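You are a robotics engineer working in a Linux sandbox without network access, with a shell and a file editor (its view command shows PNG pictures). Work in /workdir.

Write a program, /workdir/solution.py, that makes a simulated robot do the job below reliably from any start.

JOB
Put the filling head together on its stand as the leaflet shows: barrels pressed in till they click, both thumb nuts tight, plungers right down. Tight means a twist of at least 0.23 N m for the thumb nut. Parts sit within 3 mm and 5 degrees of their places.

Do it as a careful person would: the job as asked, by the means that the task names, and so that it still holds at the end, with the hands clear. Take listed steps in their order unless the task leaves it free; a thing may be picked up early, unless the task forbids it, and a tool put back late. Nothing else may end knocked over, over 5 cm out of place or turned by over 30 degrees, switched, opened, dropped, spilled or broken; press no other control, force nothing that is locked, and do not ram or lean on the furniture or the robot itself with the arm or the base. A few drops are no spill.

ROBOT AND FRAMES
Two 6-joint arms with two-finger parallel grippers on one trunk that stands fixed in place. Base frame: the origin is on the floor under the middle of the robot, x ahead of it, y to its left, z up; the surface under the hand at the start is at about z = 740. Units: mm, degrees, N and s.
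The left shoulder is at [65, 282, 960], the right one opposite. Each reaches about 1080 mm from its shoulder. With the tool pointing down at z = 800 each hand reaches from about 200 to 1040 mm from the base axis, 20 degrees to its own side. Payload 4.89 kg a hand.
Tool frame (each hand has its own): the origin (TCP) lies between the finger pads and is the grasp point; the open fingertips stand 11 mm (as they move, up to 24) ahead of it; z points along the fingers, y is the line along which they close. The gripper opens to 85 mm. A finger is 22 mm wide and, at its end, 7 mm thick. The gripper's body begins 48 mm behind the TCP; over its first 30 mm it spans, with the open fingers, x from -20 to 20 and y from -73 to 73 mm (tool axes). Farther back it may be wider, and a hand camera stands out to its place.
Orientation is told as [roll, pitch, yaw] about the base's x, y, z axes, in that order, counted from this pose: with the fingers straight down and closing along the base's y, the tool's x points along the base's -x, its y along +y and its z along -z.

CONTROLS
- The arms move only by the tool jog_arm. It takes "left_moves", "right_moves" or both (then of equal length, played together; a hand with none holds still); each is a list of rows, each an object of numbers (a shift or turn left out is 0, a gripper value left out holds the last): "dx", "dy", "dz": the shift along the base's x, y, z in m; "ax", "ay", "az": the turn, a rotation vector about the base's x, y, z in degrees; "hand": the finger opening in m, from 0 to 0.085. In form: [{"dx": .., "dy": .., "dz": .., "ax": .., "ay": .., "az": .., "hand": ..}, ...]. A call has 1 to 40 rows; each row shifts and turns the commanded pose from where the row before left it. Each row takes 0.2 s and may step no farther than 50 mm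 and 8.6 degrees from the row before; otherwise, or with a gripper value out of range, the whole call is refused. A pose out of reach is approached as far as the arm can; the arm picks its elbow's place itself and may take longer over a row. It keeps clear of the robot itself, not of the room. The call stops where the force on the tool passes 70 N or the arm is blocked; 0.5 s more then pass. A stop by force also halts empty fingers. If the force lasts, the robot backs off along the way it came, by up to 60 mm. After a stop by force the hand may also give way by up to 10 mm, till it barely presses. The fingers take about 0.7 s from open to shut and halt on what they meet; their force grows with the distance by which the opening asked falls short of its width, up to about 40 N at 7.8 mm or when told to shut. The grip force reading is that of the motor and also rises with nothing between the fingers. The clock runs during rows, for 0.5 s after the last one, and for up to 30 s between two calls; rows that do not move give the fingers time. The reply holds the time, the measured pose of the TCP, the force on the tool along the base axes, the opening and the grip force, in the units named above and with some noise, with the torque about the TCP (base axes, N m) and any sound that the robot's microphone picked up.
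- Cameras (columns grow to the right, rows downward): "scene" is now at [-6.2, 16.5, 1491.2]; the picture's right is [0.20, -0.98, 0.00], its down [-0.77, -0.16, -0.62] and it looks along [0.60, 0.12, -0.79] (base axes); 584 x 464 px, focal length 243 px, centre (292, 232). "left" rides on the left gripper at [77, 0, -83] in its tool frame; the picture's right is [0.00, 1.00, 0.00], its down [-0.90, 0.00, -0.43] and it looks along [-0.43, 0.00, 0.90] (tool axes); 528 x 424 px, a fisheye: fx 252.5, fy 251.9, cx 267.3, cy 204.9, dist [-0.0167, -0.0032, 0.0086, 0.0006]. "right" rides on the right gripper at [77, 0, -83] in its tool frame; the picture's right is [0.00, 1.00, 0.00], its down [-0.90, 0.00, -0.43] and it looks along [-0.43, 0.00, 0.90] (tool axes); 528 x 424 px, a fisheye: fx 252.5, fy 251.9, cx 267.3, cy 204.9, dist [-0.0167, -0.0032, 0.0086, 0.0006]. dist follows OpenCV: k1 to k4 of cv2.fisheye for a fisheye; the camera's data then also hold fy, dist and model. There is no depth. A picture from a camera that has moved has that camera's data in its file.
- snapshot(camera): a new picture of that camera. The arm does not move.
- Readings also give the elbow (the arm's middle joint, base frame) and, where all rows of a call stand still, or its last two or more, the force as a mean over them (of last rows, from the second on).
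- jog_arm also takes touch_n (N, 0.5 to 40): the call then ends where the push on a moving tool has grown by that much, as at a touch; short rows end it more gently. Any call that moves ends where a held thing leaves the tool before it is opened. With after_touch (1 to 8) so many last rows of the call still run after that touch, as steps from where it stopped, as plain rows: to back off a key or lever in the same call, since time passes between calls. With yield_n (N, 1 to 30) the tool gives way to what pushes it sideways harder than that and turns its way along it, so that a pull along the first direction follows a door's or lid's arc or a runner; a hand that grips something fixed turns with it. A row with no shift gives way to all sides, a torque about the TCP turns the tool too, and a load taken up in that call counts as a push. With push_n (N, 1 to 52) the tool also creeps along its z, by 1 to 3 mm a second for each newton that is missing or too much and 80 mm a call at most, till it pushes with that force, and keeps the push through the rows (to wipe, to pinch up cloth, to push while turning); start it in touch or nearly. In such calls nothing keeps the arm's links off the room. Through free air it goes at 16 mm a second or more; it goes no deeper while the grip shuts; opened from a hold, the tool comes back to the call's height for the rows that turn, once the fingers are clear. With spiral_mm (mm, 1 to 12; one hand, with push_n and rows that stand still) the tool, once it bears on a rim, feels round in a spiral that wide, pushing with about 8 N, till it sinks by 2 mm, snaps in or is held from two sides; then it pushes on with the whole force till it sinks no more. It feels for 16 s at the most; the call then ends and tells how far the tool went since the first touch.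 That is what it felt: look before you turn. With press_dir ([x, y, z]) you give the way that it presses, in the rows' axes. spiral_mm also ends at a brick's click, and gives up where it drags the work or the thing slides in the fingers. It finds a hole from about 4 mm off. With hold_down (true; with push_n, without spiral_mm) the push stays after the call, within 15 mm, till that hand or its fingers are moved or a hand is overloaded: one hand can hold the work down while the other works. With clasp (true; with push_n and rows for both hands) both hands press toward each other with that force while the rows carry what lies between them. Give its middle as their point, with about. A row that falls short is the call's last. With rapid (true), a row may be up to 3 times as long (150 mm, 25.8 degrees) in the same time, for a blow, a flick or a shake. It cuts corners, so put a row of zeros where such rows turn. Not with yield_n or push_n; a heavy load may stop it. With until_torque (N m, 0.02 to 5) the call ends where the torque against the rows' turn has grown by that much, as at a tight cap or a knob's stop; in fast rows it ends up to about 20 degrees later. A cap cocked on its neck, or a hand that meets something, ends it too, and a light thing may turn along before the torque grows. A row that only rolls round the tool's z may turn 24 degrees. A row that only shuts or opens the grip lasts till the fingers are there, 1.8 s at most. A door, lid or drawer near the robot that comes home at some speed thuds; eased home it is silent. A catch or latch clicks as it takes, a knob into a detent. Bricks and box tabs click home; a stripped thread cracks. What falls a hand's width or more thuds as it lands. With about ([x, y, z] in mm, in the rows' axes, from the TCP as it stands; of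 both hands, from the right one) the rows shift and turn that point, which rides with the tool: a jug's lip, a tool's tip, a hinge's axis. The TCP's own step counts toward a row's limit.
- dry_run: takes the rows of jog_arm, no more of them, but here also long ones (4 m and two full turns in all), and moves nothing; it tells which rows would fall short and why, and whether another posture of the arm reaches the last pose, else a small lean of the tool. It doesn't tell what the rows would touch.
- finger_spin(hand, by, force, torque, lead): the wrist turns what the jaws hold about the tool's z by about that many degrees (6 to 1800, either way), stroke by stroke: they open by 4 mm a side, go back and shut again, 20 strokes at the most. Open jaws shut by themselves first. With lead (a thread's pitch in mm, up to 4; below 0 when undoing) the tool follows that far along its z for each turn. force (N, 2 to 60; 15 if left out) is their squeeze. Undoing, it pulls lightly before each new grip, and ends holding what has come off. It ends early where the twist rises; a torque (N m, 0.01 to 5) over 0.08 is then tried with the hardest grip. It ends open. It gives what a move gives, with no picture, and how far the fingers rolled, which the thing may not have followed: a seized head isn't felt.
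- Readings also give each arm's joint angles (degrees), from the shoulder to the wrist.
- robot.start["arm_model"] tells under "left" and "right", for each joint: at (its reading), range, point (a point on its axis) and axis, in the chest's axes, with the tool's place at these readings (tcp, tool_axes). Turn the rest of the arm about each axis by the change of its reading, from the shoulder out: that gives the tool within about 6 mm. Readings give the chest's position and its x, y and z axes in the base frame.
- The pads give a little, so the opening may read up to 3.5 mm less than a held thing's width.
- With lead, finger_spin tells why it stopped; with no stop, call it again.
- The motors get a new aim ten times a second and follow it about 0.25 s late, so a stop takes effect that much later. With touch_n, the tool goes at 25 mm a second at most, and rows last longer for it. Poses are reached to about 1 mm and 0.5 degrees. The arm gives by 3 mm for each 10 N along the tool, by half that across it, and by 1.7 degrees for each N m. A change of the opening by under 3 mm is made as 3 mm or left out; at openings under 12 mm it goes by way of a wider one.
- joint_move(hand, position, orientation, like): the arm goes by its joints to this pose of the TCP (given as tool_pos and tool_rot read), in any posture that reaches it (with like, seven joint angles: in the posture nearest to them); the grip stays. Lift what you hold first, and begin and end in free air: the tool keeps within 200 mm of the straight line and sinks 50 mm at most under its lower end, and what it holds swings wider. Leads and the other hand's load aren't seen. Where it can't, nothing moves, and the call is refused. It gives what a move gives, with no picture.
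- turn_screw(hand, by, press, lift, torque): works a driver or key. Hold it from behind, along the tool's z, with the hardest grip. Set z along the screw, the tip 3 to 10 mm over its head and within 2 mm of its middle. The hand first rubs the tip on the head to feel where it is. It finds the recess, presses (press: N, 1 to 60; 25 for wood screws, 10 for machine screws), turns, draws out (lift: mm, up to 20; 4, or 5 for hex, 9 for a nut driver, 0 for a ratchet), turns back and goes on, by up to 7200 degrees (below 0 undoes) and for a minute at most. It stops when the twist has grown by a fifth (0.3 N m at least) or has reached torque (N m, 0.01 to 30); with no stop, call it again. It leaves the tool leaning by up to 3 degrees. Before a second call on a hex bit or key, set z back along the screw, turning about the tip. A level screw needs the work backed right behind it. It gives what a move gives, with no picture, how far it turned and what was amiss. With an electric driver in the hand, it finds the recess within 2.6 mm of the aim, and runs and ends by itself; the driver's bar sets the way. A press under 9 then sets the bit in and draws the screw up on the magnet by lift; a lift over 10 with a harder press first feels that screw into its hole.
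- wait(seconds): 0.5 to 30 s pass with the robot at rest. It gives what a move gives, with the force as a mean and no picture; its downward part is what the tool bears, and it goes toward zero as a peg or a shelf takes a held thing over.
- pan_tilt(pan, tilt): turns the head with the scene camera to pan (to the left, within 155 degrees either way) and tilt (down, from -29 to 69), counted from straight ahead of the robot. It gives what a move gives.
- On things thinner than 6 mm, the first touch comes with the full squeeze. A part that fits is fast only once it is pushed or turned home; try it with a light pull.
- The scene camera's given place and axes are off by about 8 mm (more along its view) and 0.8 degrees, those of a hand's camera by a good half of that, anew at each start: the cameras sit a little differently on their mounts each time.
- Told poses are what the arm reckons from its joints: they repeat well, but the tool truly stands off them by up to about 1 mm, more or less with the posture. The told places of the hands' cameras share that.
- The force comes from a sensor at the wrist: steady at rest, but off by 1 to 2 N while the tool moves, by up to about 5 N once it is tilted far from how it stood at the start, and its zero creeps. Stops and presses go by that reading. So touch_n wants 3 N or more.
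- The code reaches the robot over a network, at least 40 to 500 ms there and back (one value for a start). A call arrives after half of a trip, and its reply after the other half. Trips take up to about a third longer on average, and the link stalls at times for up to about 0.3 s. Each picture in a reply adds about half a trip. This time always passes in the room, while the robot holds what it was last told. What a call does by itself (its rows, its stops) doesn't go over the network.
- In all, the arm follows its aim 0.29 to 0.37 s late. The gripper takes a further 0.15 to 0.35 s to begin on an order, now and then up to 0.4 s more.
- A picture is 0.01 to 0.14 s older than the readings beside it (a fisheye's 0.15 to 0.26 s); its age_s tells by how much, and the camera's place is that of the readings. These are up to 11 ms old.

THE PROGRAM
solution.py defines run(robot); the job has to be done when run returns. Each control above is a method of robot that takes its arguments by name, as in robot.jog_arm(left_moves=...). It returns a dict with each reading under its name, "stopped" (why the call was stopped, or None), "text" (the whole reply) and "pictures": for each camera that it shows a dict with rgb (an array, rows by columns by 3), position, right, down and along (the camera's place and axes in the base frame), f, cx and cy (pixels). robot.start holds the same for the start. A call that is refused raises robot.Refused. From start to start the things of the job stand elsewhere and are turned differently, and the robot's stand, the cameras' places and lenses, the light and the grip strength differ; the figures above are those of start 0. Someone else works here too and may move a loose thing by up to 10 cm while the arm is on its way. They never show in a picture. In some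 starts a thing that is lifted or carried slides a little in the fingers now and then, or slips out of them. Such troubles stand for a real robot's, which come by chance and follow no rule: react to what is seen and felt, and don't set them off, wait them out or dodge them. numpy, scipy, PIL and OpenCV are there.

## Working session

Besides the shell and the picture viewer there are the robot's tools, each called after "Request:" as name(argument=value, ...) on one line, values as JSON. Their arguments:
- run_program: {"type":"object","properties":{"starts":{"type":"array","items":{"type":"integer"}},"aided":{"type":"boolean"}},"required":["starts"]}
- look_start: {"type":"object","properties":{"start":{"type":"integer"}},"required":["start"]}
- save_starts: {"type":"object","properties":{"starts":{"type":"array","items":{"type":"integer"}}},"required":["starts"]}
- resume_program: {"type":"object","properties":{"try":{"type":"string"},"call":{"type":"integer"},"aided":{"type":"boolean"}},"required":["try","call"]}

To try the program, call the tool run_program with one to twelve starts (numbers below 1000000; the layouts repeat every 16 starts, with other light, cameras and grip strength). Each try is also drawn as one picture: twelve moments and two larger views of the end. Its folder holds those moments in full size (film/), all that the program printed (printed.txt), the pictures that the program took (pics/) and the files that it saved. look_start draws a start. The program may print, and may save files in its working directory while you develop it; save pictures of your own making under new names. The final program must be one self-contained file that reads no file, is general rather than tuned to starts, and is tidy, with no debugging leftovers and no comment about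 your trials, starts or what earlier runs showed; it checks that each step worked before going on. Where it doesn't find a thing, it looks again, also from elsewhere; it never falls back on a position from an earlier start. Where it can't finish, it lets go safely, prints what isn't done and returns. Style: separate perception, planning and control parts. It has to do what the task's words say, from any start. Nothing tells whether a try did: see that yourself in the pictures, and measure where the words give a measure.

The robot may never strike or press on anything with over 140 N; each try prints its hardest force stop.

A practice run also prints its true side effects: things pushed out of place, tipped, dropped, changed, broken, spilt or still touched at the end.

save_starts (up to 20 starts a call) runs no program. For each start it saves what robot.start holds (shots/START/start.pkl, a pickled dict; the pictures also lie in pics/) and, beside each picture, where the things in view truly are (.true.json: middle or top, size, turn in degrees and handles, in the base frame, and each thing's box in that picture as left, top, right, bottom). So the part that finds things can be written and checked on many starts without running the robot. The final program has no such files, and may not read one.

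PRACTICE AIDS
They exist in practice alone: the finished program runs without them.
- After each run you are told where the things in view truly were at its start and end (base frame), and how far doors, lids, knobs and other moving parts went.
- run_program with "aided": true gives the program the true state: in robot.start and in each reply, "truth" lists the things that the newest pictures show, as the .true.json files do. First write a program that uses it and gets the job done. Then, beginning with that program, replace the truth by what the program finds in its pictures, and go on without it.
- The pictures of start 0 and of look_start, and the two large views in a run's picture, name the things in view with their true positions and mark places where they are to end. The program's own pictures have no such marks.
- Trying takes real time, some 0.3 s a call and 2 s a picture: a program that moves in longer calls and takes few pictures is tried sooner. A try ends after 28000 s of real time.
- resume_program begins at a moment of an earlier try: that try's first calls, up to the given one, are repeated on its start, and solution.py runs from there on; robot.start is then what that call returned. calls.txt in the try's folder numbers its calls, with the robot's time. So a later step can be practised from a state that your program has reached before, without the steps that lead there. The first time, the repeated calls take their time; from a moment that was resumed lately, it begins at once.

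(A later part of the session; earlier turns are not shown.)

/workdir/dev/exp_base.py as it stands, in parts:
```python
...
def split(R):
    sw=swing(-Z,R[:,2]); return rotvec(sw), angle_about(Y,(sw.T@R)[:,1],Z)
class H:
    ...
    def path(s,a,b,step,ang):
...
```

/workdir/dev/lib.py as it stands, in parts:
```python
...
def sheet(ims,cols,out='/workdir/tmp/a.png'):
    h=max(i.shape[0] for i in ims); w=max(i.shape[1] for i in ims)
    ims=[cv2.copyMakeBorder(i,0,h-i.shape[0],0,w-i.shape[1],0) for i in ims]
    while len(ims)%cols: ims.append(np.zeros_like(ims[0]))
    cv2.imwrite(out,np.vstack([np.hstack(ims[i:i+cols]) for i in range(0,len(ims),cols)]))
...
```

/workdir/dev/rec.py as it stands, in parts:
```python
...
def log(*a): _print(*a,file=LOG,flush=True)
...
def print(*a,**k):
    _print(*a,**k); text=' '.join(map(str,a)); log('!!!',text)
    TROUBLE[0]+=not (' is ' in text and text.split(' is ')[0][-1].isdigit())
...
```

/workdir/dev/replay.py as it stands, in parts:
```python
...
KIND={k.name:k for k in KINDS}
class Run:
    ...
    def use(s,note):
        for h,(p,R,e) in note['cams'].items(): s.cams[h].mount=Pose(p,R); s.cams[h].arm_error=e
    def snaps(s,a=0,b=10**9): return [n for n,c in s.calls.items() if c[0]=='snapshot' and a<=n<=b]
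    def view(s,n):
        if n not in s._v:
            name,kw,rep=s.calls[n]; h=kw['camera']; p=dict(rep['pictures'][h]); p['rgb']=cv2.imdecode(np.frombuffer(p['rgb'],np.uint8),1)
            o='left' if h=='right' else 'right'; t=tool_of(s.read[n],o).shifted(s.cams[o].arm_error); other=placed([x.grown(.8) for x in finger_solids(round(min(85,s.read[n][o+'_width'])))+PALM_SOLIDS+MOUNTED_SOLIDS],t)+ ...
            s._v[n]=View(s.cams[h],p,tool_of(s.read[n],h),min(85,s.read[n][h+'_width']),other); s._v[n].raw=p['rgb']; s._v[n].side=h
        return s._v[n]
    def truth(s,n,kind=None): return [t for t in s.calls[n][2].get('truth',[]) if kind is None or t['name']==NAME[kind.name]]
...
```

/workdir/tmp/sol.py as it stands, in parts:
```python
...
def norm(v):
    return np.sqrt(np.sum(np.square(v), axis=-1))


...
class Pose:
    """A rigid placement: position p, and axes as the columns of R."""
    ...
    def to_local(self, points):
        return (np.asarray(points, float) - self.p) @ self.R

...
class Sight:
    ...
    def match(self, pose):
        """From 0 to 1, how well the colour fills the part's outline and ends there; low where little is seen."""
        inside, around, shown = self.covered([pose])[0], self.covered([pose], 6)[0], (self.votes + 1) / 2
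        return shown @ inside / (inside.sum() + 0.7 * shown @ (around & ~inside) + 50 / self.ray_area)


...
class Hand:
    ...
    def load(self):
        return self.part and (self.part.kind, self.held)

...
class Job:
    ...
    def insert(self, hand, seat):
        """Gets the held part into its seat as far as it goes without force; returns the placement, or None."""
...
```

```bash
cd /workdir; cat tmp/mock3.txt | cut -c1-420 | grep -E 'FAIL|HIT|unreach|x ' ; grep -v '^  #' runs/013_start1/log.txt | cut -c1-200 | head -120
```

```text
3: ok t1629 calls461 snaps155 lay8 single0/12 slowest2 real73 ['slide nozz', 'drop barr90', 'drop barr0', 'drop barr0', 'drop barr90', 'slide guid', 'drop thum0', 'slide thum', 'move thum', 'move thum', 'slide plun']  1x No barrel can be gripped as it lies; looking again.
6: ok t1119 calls290 snaps94 lay1 single0/12 slowest3 real49 ['slide nozz', 'drop barr0', 'move barr', 'slide thum', 'drop plun88']  1x Mishap: the left arm has no clear way.
7: ok t1510 calls431 snaps148 lay6 single0/12 slowest4 real101 ['drop nozz180', 'move nozz', 'drop nozz90', 'move nozz', 'drop nozz90', 'move nozz', 'slide nozz', 'move nozz', 'slide nozz', 'move barr', 'slide barr', 'drop thum0', 'move thum']  1x Mishap: the right arm has no clear way.
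2: FAIL t1356 calls407 snaps173 lay3 single0/11 slowest3 real104 ['move barr', 'drop barr0', 'move thum', 'drop plun88', 'drop plun88']  14x No plunger can be gripped as it lies; looking again. | 1x Not done: plunger 3.
3: ok t1044 calls272 snaps95 lay2 single0/12 slowest2 real49 ['move nozz', 'slide nozz', 'slide nozz', 'move barr', 'drop plun88']  3x No barrel can be gripped as it lies; looking again.
5: ok t1017 calls272 snaps98 lay3 single0/12 slowest1 real41 ['move nozz', 'slide nozz', 'move barr', 'move barr', 'move barr', 'move thum', 'drop thum0'] ['#134 HIT -10.6', '#134 HIT -9.6'] 
6: ok t1731 calls525 snaps186 lay11 single0/12 slowest2 real102 ['move nozz', 'drop nozz180', 'move nozz', 'move nozz', 'slide nozz', 'move barr', 'drop thum180', 'move thum', 'slide thum', 'move thum', 'move thum'] ['#136 touch -3.2'] 1x The fingers didn't get a good hold of the barrel; looking again.
8: ok t987 calls253 snaps85 lay2 single0/12 slowest2 real40 ['move nozz', 'slide barr', 'drop barr0', 'slide thum']  1x No barrel can be gripped as it lies; looking again.
9: FAIL t1144 calls359 snaps152 lay0 single0/8 slowest2 real70 ['move nozz', 'move nozz', 'slide barr', 'drop barr0', 'move barr', 'slide barr', 'drop thum180', 'move thum', 'move thum', 'move thum', 'move thum', 'move thum', 'move thum', 'move thum']  14x No thumb nut can be gripped as it lies; looking again. | 1x Not done: thumb nut 2, plunger 1, plunger 2, plunger 3.
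12: ok t1006 calls259 snaps86 lay3 single0/12 slowest2 real46   1x Mishap: the right arm has no clear way.
calibrate [624.4 14.7 740.1] yaw -0.00 q0.86 [-0.3 -0.4 -0.0] [0.3 0.4 0.0] (3.3s)
find_parts 16v guide plate [-120 0 20]0 (1.6s)
find_parts 16v plunger [10 -259 63]1; [10 -171 63]0; [10 -215 63]0 (1.9s)
find_parts 16v nozzle [-192 204 14]90; [93 141 14]90; [-2 162 11]79 (12.2s)
find_parts 16v barrel [93 84 11]90; [65 198 11]90; [57 264 12]93 (4.5s)
find_parts 16v thumb nut [-78 -180 8]0; [-199 -183 8]0 (4.4s)
next_pick === nozzle left direct=True at[-192 204 14] slant55 w28 c0.3 open44 lean35 camz-0.8 lift1 (0.9s)
fit_again nozzle m0.89 s0.68 moved[-0.1 -1.0 -0.0] 0.6deg err[-0.1 -1.3 -0.2] tilt 89.5/89 (0.2s)
DROP nozzle 1
!!! Mishap: the nozzle slipped out of the left hand.
find_parts 3v nozzle [-191 162 27]180 (1.8s)
TRUTH [('[93 141 14]', 89), ('[-2 162 11]', 78), ('[-191 162 27]', 180)]
next_pick === nozzle left direct=True at[-2 162 11] slant65 w28 c1.2 open44 lean14 camz0.9 lift1 (0.9s)
fit_again nozzle m0.89 s0.60 moved[1.0 -0.0 -0.0] 0.2deg err[1.8 -0.2 -0.1] tilt 79.5/78 (0.3s)
fit_held 2v nozzle m0.84 s0.58 moved[0.0 -0.2 1.2] 0.5deg err[0.8 -1.8 -0.7] tilt 0.5/2 (0.8s)
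line_up short5 az15 (2.1s)
lower True part-seat [0.1 -0.7 5.3] (0.0s)
fit_upright 2v nozzle m0.90 s0.66 moved[-0.2 0.4 0.2] 0.8deg err[0.2 0.1 0.3] tilt 0.8/0 (0.1s)
!!! Nozzle 1 is set into the shelf.
next_pick === nozzle left direct=False at[93 141 14] slant90 w16 c4.1 open32 lean0 camz0.0 lift1 (0.4s)
fit_again nozzle m0.88 s0.63 moved[-0.1 0.0 -0.0] 0.2deg err[0.0 -0.4 -0.2] tilt 89.5/89 (0.3s)
laying_out [-205 319 45] (3.1s)
DROP nozzle 10
!!! Mishap: the nozzle slipped out of the left hand.
find_parts 3v nozzle [-171 333 27]180 (1.6s)
TRUTH [('[-171 333 27]', 180), ('[-0 0 61]', 0), ('[-191 162 27]', 180)]
next_pick === nozzle left direct=False at[-171 333 27] slant120 w12 c3.0 open28 lean60 camz-0.9 lift1 (0.3s)
fit_again nozzle m0.80 s0.51 moved[-0.3 -1.1 -0.0] 0.0deg err[0.4 -1.4 0.1] tilt 180.0/180 (0.2s)
laying_out [-205 314 32] (4.2s)
find_parts 3v nozzle [-205 299 14]90 (1.6s)
TRUTH [('[-204 300 14]', 89), ('[-0 0 61]', 0), ('[-191 162 27]', 180)]
next_pick === nozzle left direct=True at[-205 299 14] slant55 w28 c0.3 open44 lean35 camz-0.8 lift1 (0.6s)
fit_again nozzle m0.88 s0.68 moved[-0.1 -0.2 -0.0] 0.2deg err[-0.2 -1.4 -0.2] tilt 89.5/89 (0.3s)
fit_held 2v nozzle m0.89 s0.59 moved[0.3 0.0 -0.2] 0.9deg err[0.1 0.1 0.3] tilt 1.0/1 (0.6s)
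line_up short8 az-60 (1.3s)
lower True part-seat [0.2 0.0 9.1] (0.0s)
fit_upright 2v nozzle m0.89 s0.62 moved[0.0 0.0 0.3] 0.4deg err[0.5 -0.2 0.4] tilt 0.4/0 (0.0s)
!!! Nozzle 2 is set into the shelf.
next_pick === nozzle left direct=False at[-191 162 27] slant120 w12 c3.0 open28 lean60 camz-0.9 lift1 (0.1s)
fit_again nozzle m0.85 s0.62 moved[-0.5 1.0 -0.0] 0.0deg err[-0.3 0.8 0.1] tilt 180.0/180 (0.3s)
!!! The fingers didn't get a good hold of the nozzle; looking again.
find_parts 3v nozzle [-191 161 27]180 (1.5s)
TRUTH [('[-0 -42 61]', 0), ('[-0 0 61]', 0), ('[-191 161 27]', 180)]
next_pick === nozzle left direct=False at[-191 161 27] slant120 w12 c3.0 open28 lean60 camz-0.9 lift1 (0.1s)
fit_again nozzle m0.87 s0.60 moved[-0.9 0.5 -0.0] 0.0deg err[-0.4 -0.0 0.1] tilt 180.0/180 (0.4s)
laying_out [-198 212 32] (2.3s)
find_parts 3v nozzle [-203 199 14]90 (1.6s)
TRUTH [('[-0 -42 61]', 0), ('[-0 0 61]', 0), ('[-203 199 13]', 87)]
next_pick === nozzle left direct=True at[-203 199 14] slant55 w28 c0.3 open44 lean35 camz-0.8 lift1 (2.6s)
fit_again nozzle m0.89 s0.61 moved[-0.3 -1.2 -0.0] 0.8deg err[0.1 -1.2 0.8] tilt 89.5/87 (0.2s)
DROP nozzle 18
!!! Mishap: the nozzle slipped out of the left hand.
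find_parts 3v nozzle [-78 86 27]180 (2.8s)
TRUTH [('[-0 -42 61]', 0), ('[-0 0 61]', 0), ('[-78 86 27]', 180)]
next_pick === nozzle left direct=False at[-78 86 27] slant120 w12 c3.0 open22 lean60 camz-0.9 lift1 (0.2s)
fit_again nozzle m0.82 s0.56 moved[-1.2 -0.4 -0.0] 0.0deg err[-0.9 -1.0 0.1] tilt 180.0/180 (0.3s)
laying_out [-205 214 31] (4.1s)
find_parts 3v nozzle [-202 200 14]90 (1.7s)
TRUTH [('[-0 -42 61]', 0), ('[-0 0 61]', 0), ('[-202 200 14]', 89)]
next_pick === nozzle left direct=True at[-202 200 14] slant55 w28 c0.3 open44 lean35 camz-0.8 lift1 (2.5s)
fit_again nozzle m0.87 s0.58 moved[-0.0 -0.5 -0.0] 0.9deg err[0.6 -1.0 -0.2] tilt 89.5/89 (0.3s)
fit_held 2v nozzle m0.83 s0.62 moved[0.3 0.5 -0.0] 0.9deg err[0.1 0.4 1.1] tilt 1.0/0 (0.6s)
line_up short8 az60 (1.9s)
lower True part-seat [-0.0 0.4 8.3] (0.0s)
fit_upright 2v nozzle m0.90 s0.64 moved[0.1 0.0 -0.1] 0.5deg err[0.5 -0.2 0.0] tilt 0.5/0 (0.0s)
!!! Nozzle 3 is set into the shelf.
next_pick === barrel left direct=True at[57 264 12] slant55 w22 c0.3 open38 lean38 camz-0.8 lift1 (0.4s)
fit_again barrel m0.87 s0.55 moved[-0.8 0.4 -0.0] 0.2deg err[0.3 0.1 -0.2] tilt 92.7/88 (0.3s)
DROP barrel 19
!!! Mishap: the barrel slipped out of the left hand.
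find_parts 3v barrel [87 48 11]90 (1.9s)
TRUTH [('[141 70 11]', 90), ('[65 195 11]', 90), ('[88 48 11]', 90)]
next_pick === barrel left direct=True at[65 198 11] slant55 w22 c0.7 open38 lean35 camz-0.8 lift1 (0.4s)
fit_again barrel m0.83 s0.66 moved[-0.8 -2.2 -0.0] 2.7deg err[-0.1 0.2 -0.2] tilt 90.0/90 (0.2s)
fit_held 2v barrel m0.87 s0.66 moved[-0.2 0.0 0.5] 2.9deg err[0.8 -1.2 0.3] tilt 3.1/176 (0.5s)
fit_held 2v barrel m0.88 s0.69 moved[0.0 0.0 -0.0] 0.2deg err[1.8 -0.3 0.4] tilt 0.2/180 (0.4s)
line_up short0 az-15 (2.5s)
lower True part-seat [0.6 0.1 1.6] (0.0s)
fit_upright 2v barrel m0.79 s0.65 moved[1.3 -0.0 0.3] 0.6deg err[1.7 -0.3 0.4] tilt 0.6/180 (0.0s)
!!! Barrel 1 is pressed in till it clicked.
next_pick None (3.5s)
!!! No barrel can be gripped as it lies; looking again.
find_parts 3v barrel [141 70 10]90 (1.0s)
TRUTH [('[141 70 11]', 90), ('[-0 0 118]', 180), ('[88 48 11]', 90)]
next_pick === barrel right direct=False at[87 48 11] slant90 w22 c2.7 open38 lean0 camz-1.0 lift1 (1.3s)
fit_again barrel m0.82 s0.53 moved[0.4 -0.4 -0.0] 0.5deg err[-0.3 -0.9 -0.2] tilt 90.0/90 (0.2s)
laying_out [-212 213 25] (0.3s)
!!! Mishap: the left arm didn't get where it was sent: out of reach.
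next_pick None (0.7s)
!!! No barrel can be gripped as it lies; looking again.
find_parts 3v barrel [141 70 11]90 (2.0s)
TRUTH [('[141 70 11]', 90), ('[-0 0 118]', 180), ('[-205 199 11]', 90)]
next_pick None (1.1s)
!!! No barrel can be gripped as it lies; looking again.
find_parts 3v barrel [141 70 11]90 (1.8s)
TRUTH [('[141 70 11]', 90), ('[-0 0 118]', 180), ('[-205 199 11]', 90)]
next_pick None (1.2s)
!!! No barrel can be gripped as it lies; looking again.
find_parts 3v barrel [141 70 11]90 (2.3s)
TRUTH [('[141 70 11]', 90), ('[-0 0 118]', 180), ('[-205 199 11]', 90)]
find_parts 22v guide plate [-120 0 20]1 (2.9s)
find_parts 22v plunger [10 -259 63]0; [10 -171 63]0; [10 -215 63]0 (2.1s)
find_parts 22v barrel [-205 199 11]90; [143 70 11]90 (2.8s)
find_parts 22v thumb nut [-199 -183 8]0; [-78 -180 8]0 (3.9s)
next_pick === barrel left direct=True at[-205 199 11] slant55 w22 c0.3 open38 lean35 camz-0.8 lift1 (0.2s)
fit_again barrel m0.83 s0.64 moved[-0.0 -0.7 -0.0] 0.0deg err[0.8 -1.1 -0.2] tilt 90.0/90 (0.2s)
fit_held 2v barrel m0.88 s0.54 moved[1.6 0.5 -0.3] 1.4deg err[1.0 -0.1 0.7] tilt 1.8/180 (0.4s)
line_up short0 az15 (1.4s)
lower True part-seat [0.6 0.2 1.5] (0.0s)
fit_upright 2v barrel m0.81 s0.66 moved[0.4 -0.2 -0.0] 0.4deg err[0.8 -0.4 0.1] tilt 0.4/180 (0.1s)
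!!! Barrel 2 is pressed in till it clicked.
next_pick None (1.7s)
!!! No barrel can be gripped as it lies; looking again.
find_parts 3v barrel [142 70 11]90 (1.0s)
TRUTH [('[141 70 11]', 90), ('[-0 0 118]', 180), ('[-0 -42 118]', 180)]
next_pick None (1.8s)
!!! No barrel can be gripped as it lies; looking again.
find_parts 3v barrel [141 70 11]90 (0.8s)
TRUTH [('[141 70 11]', 90), ('[-0 0 118]', 180), ('[-0 -42 118]', 180)]
next_pick None (1.2s)
```

View /workdir/runs/013_start1/film.png

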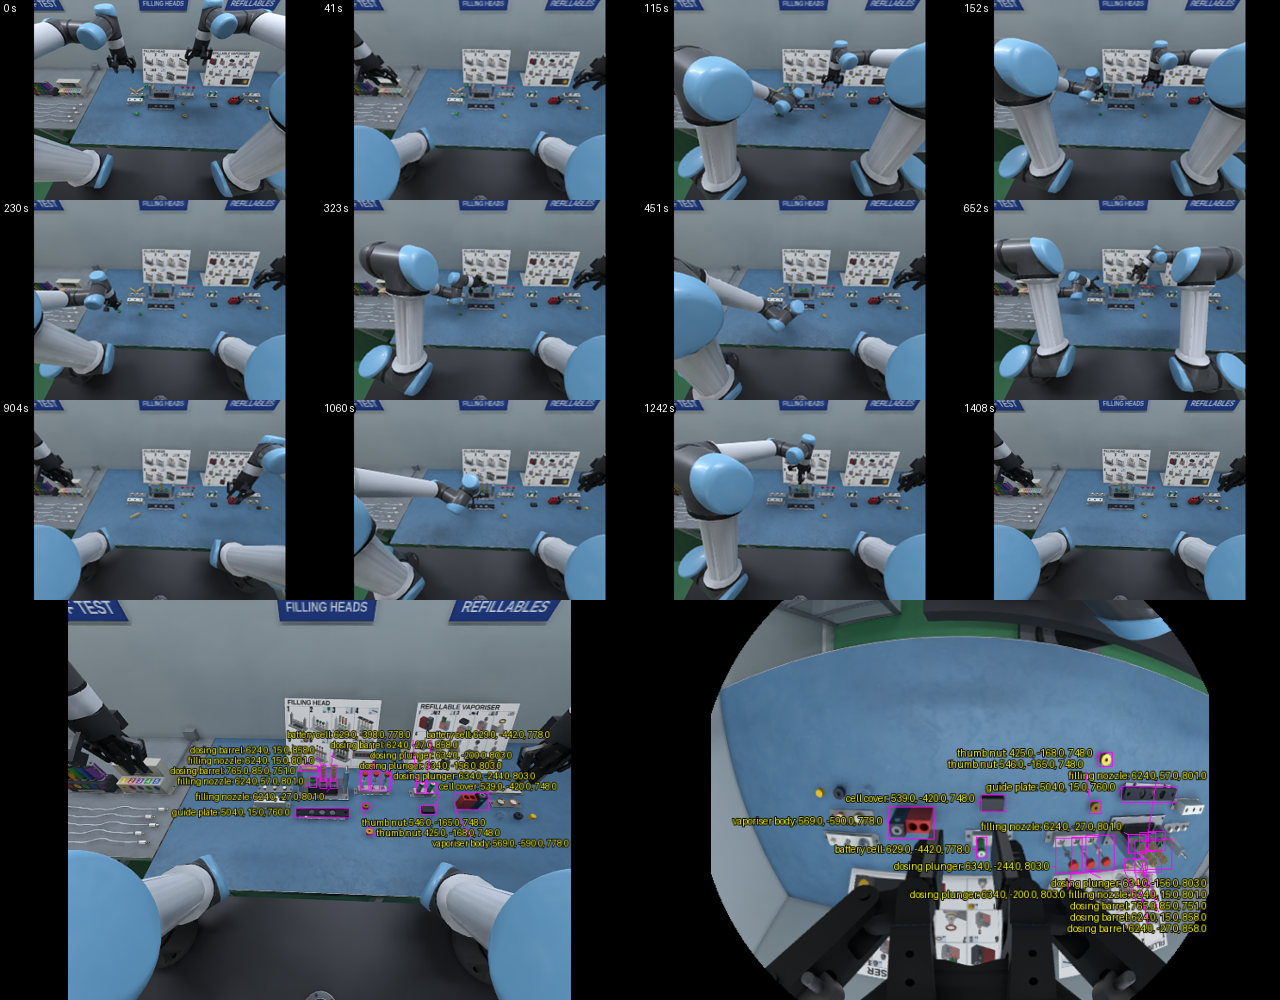

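```bash
cd /workdir; grep -B6 -A3 "out of reach" runs/013_start1/log.txt | cut -c1-260; grep -B8 -A1 "good hold" runs/013_start1/log.txt | cut -c1-220; grep -v '^  #' runs/013_start2/log.txt | cut -c1-200 | sed -n '/Barrel 3 is/,$p' | head -70
```

```text
  #219 r3 t743 r jog 3  [412.4 226.4 764.6] F[1 0 -0] w25.9  
  #220 r4 t746 r jog 12 touch_n=10 [412.5 226.4 810.2] F[0 0 -1] w25.9  
  #221 r2 snap right
  #222 r9 t754 r jog 27  [412.3 230.7 894.9] F[0 0 -1] w25.9  
  #223 r2 snap right
  #224 r5 t759 l jog 16  [594.4 355.2 844.7] F[-1 1 -3] w26.2  
!!! Mishap: the left arm didn't get where it was sent: out of reach.
  #225 r2 t760 r jog 10 touch_n=15 [412.3 225.5 896.1] F[1 -0 -1] w25.9  
  #226 r2 t761 r jog 10 touch_n=15 [412.2 225.5 895.9] F[0 0 -1] w25.9  
  #227 r2 t762 r jog 10 touch_n=15 [412.2 225.5 895.9] F[1 0 -1] w25.9  
!!! Nozzle 2 is set into the shelf.
next_pick === nozzle left direct=False at[-191 162 27] slant120 w12 c3.0 open28 lean60 camz-0.9 lift1 (0.1s)
  #103 r13 t352 l jog 35  [433.7 233.5 803.3] F[1 1 -3] w27.6  
  #104 r3 snap left
fit_again nozzle m0.85 s0.62 moved[-0.5 1.0 -0.0] 0.0deg err[-0.3 0.8 0.1] tilt 180.0/180 (0.3s)
  #105 r6 t358 l jog 16 touch_n=5.0 [432.6 195.9 781.8] F[1 1 -2] w27.6  
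  #106 r2 t359 l jog 3  [432.5 195.9 781.8] F[1 1 -3] w0.0 stopped in row 2 (left hand): the held thing left the tool 
  #107 r3 t361 l jog 3  [432.6 196.0 781.8] F[1 1 -3] w28.0  
!!! The fingers didn't get a good hold of the nozzle; looking again.
  #108 r5 t364 l jog 11 touch_n=15 [432.5 235.0 804.3] F[1 0 -3] w28.0  
!!! Barrel 3 is pressed in till it clicked.
next_pick === guide plate left direct=True at[-120 -0 19] slant0 w36 c0.0 open52 lean0 camz0.0 lift1 (1.2s)
fit_again guide plate m0.76 s0.60 moved[-0.1 0.0 -0.0] 0.0deg err[0.2 0.3 -0.7] tilt 0.4/0 (0.4s)
DROP guide plate 21
!!! Mishap: the guide plate slipped out of the left hand.
find_parts 3v guide plate [-30 -6 92]125 (32.1s)
TRUTH [('[-31 -6 91]', 56)]
next_pick === guide plate left direct=False at[-30 -6 92] slant0 w36 c6.0 open52 lean55 camz0.0 lift1 (0.7s)
fit_again guide plate m0.57 s0.63 moved[1.0 -0.2 -0.0] 0.1deg err[1.7 -0.1 0.6] tilt 124.5/56 (0.3s)
laying_out [-248 -186 25] (0.1s)
DROP guide plate 5
!!! Mishap: the guide plate slipped out of the left hand.
find_parts 3v guide plate  (27.3s)
find_parts 17v guide plate  (49.2s)
TRUTH [('[-102 -114 13]', 32)]
find_parts 20v guide plate [172 592 58]136 (53.0s)
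find_parts 20v plunger [10 -171 62]0; [10 -259 63]0; [10 -215 63]0 (2.4s)
find_parts 20v thumb nut [-70 -228 8]0; [-208 -331 8]0 (4.5s)
next_pick === guide plate left direct=True at[172 592 58] slant0 w36 c0.0 open52 lean44 camz0.0 lift1 (0.0s)
fit_again guide plate m0.80 s0.37 moved[-0.4 -2.2 -0.0] 0.1deg err[273.7 703.8 44.6] tilt 135.7/32 (0.3s)
!!! The fingers didn't get a good hold of the guide plate; looking again.
find_parts 3v guide plate  (23.9s)
find_parts 17v guide plate  (57.7s)
TRUTH [('[-102 -114 13]', 32)]
find_parts 20v guide plate [197 27 31]156 (57.2s)
find_parts 20v plunger [11 -171 63]1; [10 -259 63]0; [10 -215 63]0 (2.3s)
find_parts 20v thumb nut [-70 -228 8]0; [-208 -331 8]0 (4.6s)
next_pick None (0.8s)
!!! No guide plate can be gripped as it lies; looking again.
find_parts 3v guide plate [171 35 65]169 (44.8s)
TRUTH [('[-102 -114 13]', 32)]
next_pick None (0.8s)
!!! No guide plate can be gripped as it lies; looking again.
find_parts 3v guide plate  (39.6s)
find_parts 17v guide plate  (63.9s)
TRUTH [('[-102 -114 13]', 32)]
!!! No guide plate is to be found.
!!! Not done: guide plate 1, thumb nut 1, thumb nut 2, plunger 1, plunger 2, plunger 3.
real 2714 cpu 576
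```

```bash
cd /workdir; grep -v '^  #' runs/013_start21/log.txt | cut -c1-170 | sed -n '/Barrel 3 is/,$p' | head -120; grep -B3 -A3 "met a rim" runs/013_start2/log.txt | cut -c1-200
```

```text
!!! Barrel 3 is pressed in till it clicked.
next_pick === guide plate right direct=True at[-120 0 20] slant0 w36 c0.0 open52 lean1 camz0.0 lift1 (1.0s)
fit_again guide plate m0.75 s0.55 moved[-0.2 0.3 -0.0] 0.0deg err[0.2 0.5 -0.2] tilt 1.0/0 (0.3s)
DROP guide plate 3
!!! Mishap: the guide plate slipped out of the right hand.
find_parts 3v guide plate [-124 -0 20]1 (28.4s)
TRUTH [('[-124 -0 20]', 0)]
next_pick === guide plate right direct=True at[-124 -0 20] slant0 w36 c1.5 open52 lean1 camz0.0 lift1 (0.2s)
fit_again guide plate m0.69 s0.62 moved[-0.5 -1.3 0.0] 0.0deg err[0.4 -1.4 0.1] tilt 0.7/0 (0.3s)
DROP guide plate 2
!!! Mishap: the guide plate slipped out of the right hand.
find_parts 3v guide plate [-309 -2 123]38 (35.5s)
TRUTH [('[-125 3 20]', 0)]
next_pick === guide plate right direct=False at[-309 -2 123] slant36 w34 c3.2 open50 lean2 camz0.0 lift1 (1.2s)
fit_again guide plate m0.00 s0.00 moved[0.0 0.0 0.0] 0.0deg err[-184.0 -5.5 102.8] tilt 37.7/0 (0.3s)
!!! The guide plate isn't where it was; looking for it.
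find_parts 3v guide plate [-442 -12 114]63 (19.0s)
TRUTH [('[-125 3 20]', 0)]
next_pick === guide plate right direct=True at[-442 -12 114] slant0 w36 c0.0 open52 lean63 camz0.0 lift1 (0.2s)
fit_again guide plate m0.75 s0.07 moved[0.4 -0.3 -0.0] 0.1deg err[-316.4 -15.7 93.8] tilt 63.2/0 (0.3s)
!!! The guide plate isn't where it was; looking for it.
find_parts 3v guide plate [-407 -22 139]78 (25.1s)
TRUTH [('[-125 3 20]', 0)]
next_pick === guide plate right direct=False at[-407 -22 139] slant66 w22 c4.2 open38 lean36 camz-0.0 lift1 (0.5s)
fit_again guide plate m0.24 s0.05 moved[-0.5 -0.8 -0.0] 44.8deg err[-282.4 -25.8 119.1] tilt 78.5/0 (0.3s)
!!! The guide plate isn't where it was; looking for it.
find_parts 3v guide plate  (28.3s)
find_parts 17v guide plate [-125 2 23]166 (25.1s)
TRUTH [('[-125 3 20]', 0)]
find_parts 22v guide plate [-125 3 23]166 (34.4s)
find_parts 22v plunger [10 -259 63]0; [10 -215 63]0; [10 -171 64]0 (2.3s)
find_parts 22v thumb nut [-104 -152 8]0; [-249 -162 8]0 (4.1s)
next_pick === guide plate right direct=True at[-125 3 23] slant0 w36 c1.5 open52 lean14 camz0.0 lift1 (0.2s)
fit_again guide plate m0.61 s0.43 moved[0.5 0.9 -0.0] 0.1deg err[0.9 0.4 3.2] tilt 165.8/0 (0.3s)
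fit_held 2v guide plate m0.69 s0.39 moved[-0.1 7.1 -10.2] 1.3deg err[0.2 7.7 -8.6] tilt 1.5/19 (0.7s)
fit_held 2v guide plate m0.67 s0.36 moved[0.3 0.2 0.3] 0.4deg err[0.5 7.8 -8.1] tilt 0.4/20 (0.7s)
line_up short0 az96 (2.6s)
lower False part-seat [0.2 -0.5 17.5] (0.0s)
!!! The guide plate met a rim; lifting it again.
fit_held 2v guide plate m0.71 s0.39 moved[-0.2 -16.9 0.9] 0.8deg err[0.2 -8.2 -6.6] tilt 0.6/20 (0.7s)
fit_held 2v guide plate m0.72 s0.38 moved[0.1 0.2 -0.5] 0.3deg err[0.1 -8.2 -7.1] tilt 0.2/20 (0.7s)
line_up short0 az85 (2.4s)
lower False part-seat [-1.0 -0.2 17.5] (0.0s)
lower False part-seat [1.6 -0.1 18.4] (0.0s)
lower False part-seat [0.8 2.1 18.1] (0.0s)
lower False part-seat [-0.7 1.9 17.5] (0.0s)
lower False part-seat [-1.9 0.2 17.1] (0.0s)
lower False part-seat [-0.7 -2.0 17.4] (0.0s)
lower False part-seat [0.9 -2.1 18.1] (0.0s)
!!! The guide plate met a rim; lifting it again.
laying_out [-268 254 29] (0.1s)
find_parts 3v guide plate  (36.3s)
find_parts 17v guide plate [175 590 59]118 (62.9s)
TRUTH [('[-267 253 4]', 0)]
next_pick === guide plate left direct=True at[175 590 59] slant0 w36 c0.0 open52 lean62 camz0.0 lift1 (0.0s)
fit_again guide plate m0.71 s0.05 moved[-8.4 -6.6 0.0] 8.1deg err[433.8 330.6 55.7] tilt 118.3/0 (0.3s)
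!!! The guide plate isn't where it was; looking for it.
find_parts 3v guide plate [150 489 132]138 (32.2s)
TRUTH [('[-267 253 4]', 0)]
next_pick === guide plate left direct=True at[150 489 132] slant0 w36 c0.0 open52 lean42 camz0.0 lift1 (0.1s)
fit_again guide plate m0.13 s0.01 moved[-0.1 0.1 -0.0] 0.5deg err[416.5 236.2 128.5] tilt 138.2/0 (0.4s)
!!! The guide plate isn't where it was; looking for it.
find_parts 3v guide plate  (35.6s)
find_parts 17v guide plate [-266 251 9]14 (54.7s)
TRUTH [('[-267 253 4]', 0)]
next_pick === guide plate left direct=False at[-266 251 9] slant12 w37 c2.4 open53 lean2 camz-0.0 lift1 (0.2s)
fit_again guide plate m0.70 s0.35 moved[-0.3 1.2 -0.0] 0.0deg err[1.2 -0.5 5.1] tilt 14.0/0 (0.3s)
laying_out [-277 249 26] (0.2s)
find_parts 3v guide plate [-273 250 8]166 (35.9s)
TRUTH [('[-274 250 4]', 0)]
next_pick === guide plate left direct=False at[-273 250 8] slant12 w37 c2.4 open53 lean2 camz0.0 lift1 (0.3s)
fit_again guide plate m0.71 s0.53 moved[-1.0 1.2 -0.0] 0.0deg err[0.1 0.7 4.3] tilt 166.1/0 (0.3s)
laying_out [-277 251 26] (0.2s)
find_parts 3v guide plate [-274 250 8]166 (31.1s)
TRUTH [('[-274 250 4]', 0)]
find_parts 22v guide plate [-274 249 4]0 (46.3s)
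find_parts 22v plunger [10 -259 64]0; [10 -171 64]0; [10 -215 63]0 (2.2s)
find_parts 22v thumb nut [-104 -152 8]0; [-249 -162 8]0 (4.0s)
next_pick === guide plate left direct=True at[-274 249 4] slant0 w36 c4.0 open52 lean0 camz0.0 lift1 (0.1s)
fit_again guide plate m0.73 s0.57 moved[-0.7 -0.7 -0.0] 0.0deg err[-0.3 -1.4 0.1] tilt 0.2/0 (0.2s)
!!! Mishap: the guide plate slipped out of the left hand.
find_parts 3v guide plate [-272 248 8]166 (25.1s)
TRUTH [('[-272 248 4]', 0)]
next_pick === guide plate left direct=False at[-272 248 8] slant12 w37 c3.9 open53 lean2 camz-0.0 lift1 (0.2s)
fit_again guide plate m0.70 s0.51 moved[-0.0 -0.0 -0.0] 0.0deg err[0.2 -0.0 4.4] tilt 166.1/0 (0.2s)
laying_out [-302 263 26] (0.1s)
find_parts 3v guide plate [-275 251 3]8 (23.1s)
TRUTH [('[-275 252 4]', 0)]
next_pick None (0.2s)
!!! No guide plate can be gripped as it lies; looking again.
find_parts 3v guide plate [-274 254 3]169 (26.3s)
TRUTH [('[-275 252 4]', 0)]
next_pick None (0.2s)
!!! No guide plate can be gripped as it lies; looking again.
find_parts 3v guide plate [-275 252 4]180 (27.7s)
TRUTH [('[-275 252 4]', 0)]
!!! Not done: guide plate 1, thumb nut 1, thumb nut 2, plunger 1, plunger 2, plunger 3.
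real 3944 cpu 807
  #101 r12 t334 l jog 27 touch_n=5.0 [716.6 45.5 846.6] F[2 9 -1] w28.0 stopped in row 25 (left hand): TOUCH 
  #102 r5 t337 l jog 8 touch_n=12.0 [717.4 45.8 845.2] F[3 10 -0] w28.0 stopped in row 8 (left hand): TOUCH 
lower False part-seat [1.5 1.7 9.5] (0.0s)
!!! The nozzle met a rim; lifting it again.
  #103 r8 t340 l jog 14 touch_n=15 [717.3 45.7 890.2] F[2 8 -2] w28.0  
  #104 r3 t342 l jog 3  [716.6 44.5 890.0] F[2 8 -2] w28.0  
  #105 r4 snap left
```

```bash
cd /workdir; cat > dev/mk_cases.py <<'E'
"""collect (run, snaps, kind, truth, scene-note) for every find_again in the recorded runs -> tmp/cases.pkl"""
from replay import *
import re
cases=[]
for name in sys.argv[1:]:
    r=Run(name); L=open(f'/workdir/runs/{name}/log.txt').read().splitlines(); n=0; ni=0
    for l in L:
        m=re.match(r'  #(\d+) ',l)
        if m: n=int(m.group(1)); continue
        if l.split(' ')[0] in('fit_again','fit_held','fit_upright','find_parts','calibrate'):
            note=r.notes[ni]; ni+=1; assert note[1]==l.split(' ')[0],(l,note[1])
            m=re.match(r'find_parts (\d+)v (nozzle|barrel|guide plate|thumb nut|plunger)',l)
            if m and n>32:
                sn=r.snaps(0,n)[-int(m.group(1)):]; T=[]
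                for s in sn[::-1]:
                    for t in r.truth(s,KIND[m.group(2)]):
                        if not any(norm(np.subtract(t['centre'],u['centre']))<4 for u in T): T.append(t)
                cases.append(dict(run=name,snaps=sn,kind=m.group(2),truth=T,note=note[2]))
pickle.dump(cases,open('/workdir/tmp/cases.pkl','wb'))
for i,c in enumerate(cases):
    if c['kind']=='guide plate': print(i,c['run'],len(c['snaps']),c['snaps'][-1],[(np.round(Pose(*c['note']['station']).to_local(np.array(t['centre']))).tolist(),t['yaw'],t['tilt']) for t in c['truth']])
print(len(cases))
E
OMP_NUM_THREADS=1 python3 dev/mk_cases.py 012_start19 012_start20 012_start24 013_start1 013_start2 013_start21
cat > tmp/q4.py <<'E'
import sys; sys.path.insert(0,'dev')
from replay import *
C=pickle.load(open('tmp/cases.pkl','rb')); ims=[]; runs={}
for i in map(int,sys.argv[1:]):
    c=C[i]; r=runs.setdefault(c['run'],None) or Run(c['run']); runs[c['run']]=r; r.use(c['note'])
    V=[r.view(n) for n in c['snaps'][:3]]
    ims+=[cv2.resize(v.raw[:,:,::-1],None,fx=.85,fy=.85,interpolation=cv2.INTER_AREA) for v in V]
sheet(ims,3)
E
```

```text
21 013_start1 22 288 [([-120.0, 0.0, 20.0], -90.0, 0)]
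30 013_start1 22 371 [([-120.0, 0.0, 20.0], -90.0, 0)]
39 013_start1 22 440 [([-120.0, 0.0, 20.0], -90.0, 0)]
51 013_start2 3 209 [([-31.0, -6.0, 91.0], 128.0, 56)]
52 013_start2 3 224 [([-102.0, -114.0, 13.0], 69.0, 32)]
53 013_start2 17 253 [([-102.0, -114.0, 13.0], 69.0, 32)]
54 013_start2 20 294 [([-102.0, -114.0, 13.0], 69.0, 32)]
57 013_start2 3 305 [([-102.0, -114.0, 13.0], 69.0, 32)]
58 013_start2 17 334 [([-102.0, -114.0, 13.0], 69.0, 32)]
59 013_start2 20 375 [([-102.0, -114.0, 13.0], 69.0, 32)]
62 013_start2 3 380 [([-102.0, -114.0, 13.0], 69.0, 32)]
63 013_start2 3 385 [([-102.0, -114.0, 13.0], 69.0, 32)]
64 013_start2 17 414 [([-102.0, -114.0, 13.0], 69.0, 32)]
73 013_start21 3 265 [([-124.0, -0.0, 20.0], -90.0, 0)]
74 013_start21 3 279 [([-125.0, 3.0, 20.0], -90.0, 0)]
75 013_start21 3 288 [([-125.0, 3.0, 20.0], -90.0, 0)]
76 013_start21 3 295 [([-125.0, 3.0, 20.0], -90.0, 0)]
77 013_start21 3 302 [([-125.0, 3.0, 20.0], -90.0, 0)]
78 013_start21 17 331 [([-125.0, 3.0, 20.0], -90.0, 0)]
79 013_start21 22 376 [([-125.0, 3.0, 20.0], -90.0, 0)]
82 013_start21 3 414 [([-267.0, 253.0, 4.0], -150.0, 0)]
83 013_start21 17 444 [([-267.0, 253.0, 4.0], -150.0, 0)]
84 013_start21 3 451 [([-267.0, 253.0, 4.0], -150.0, 0)]
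85 013_start21 3 459 [([-267.0, 253.0, 4.0], -150.0, 0)]
86 013_start21 17 489 [([-267.0, 253.0, 4.0], -150.0, 0)]
87 013_start21 3 503 [([-274.0, 250.0, 4.0], -60.0, 0)]
88 013_start21 3 518 [([-274.0, 250.0, 4.0], -120.0, 0)]
89 013_start21 22 564 [([-274.0, 250.0, 4.0], -120.0, 0)]
92 013_start21 3 578 [([-272.0, 248.0, 4.0], -120.0, 0)]
93 013_start21 3 592 [([-275.0, 252.0, 4.0], -30.0, 0)]
94 013_start21 3 597 [([-275.0, 252.0, 4.0], -30.0, 0)]
95 013_start21 3 602 [([-275.0, 252.0, 4.0], -30.0, 0)]
96
```

```bash
cd /workdir; OMP_NUM_THREADS=1 python3 tmp/q4.py 51 52 74 82
```

```text
(no output)
```

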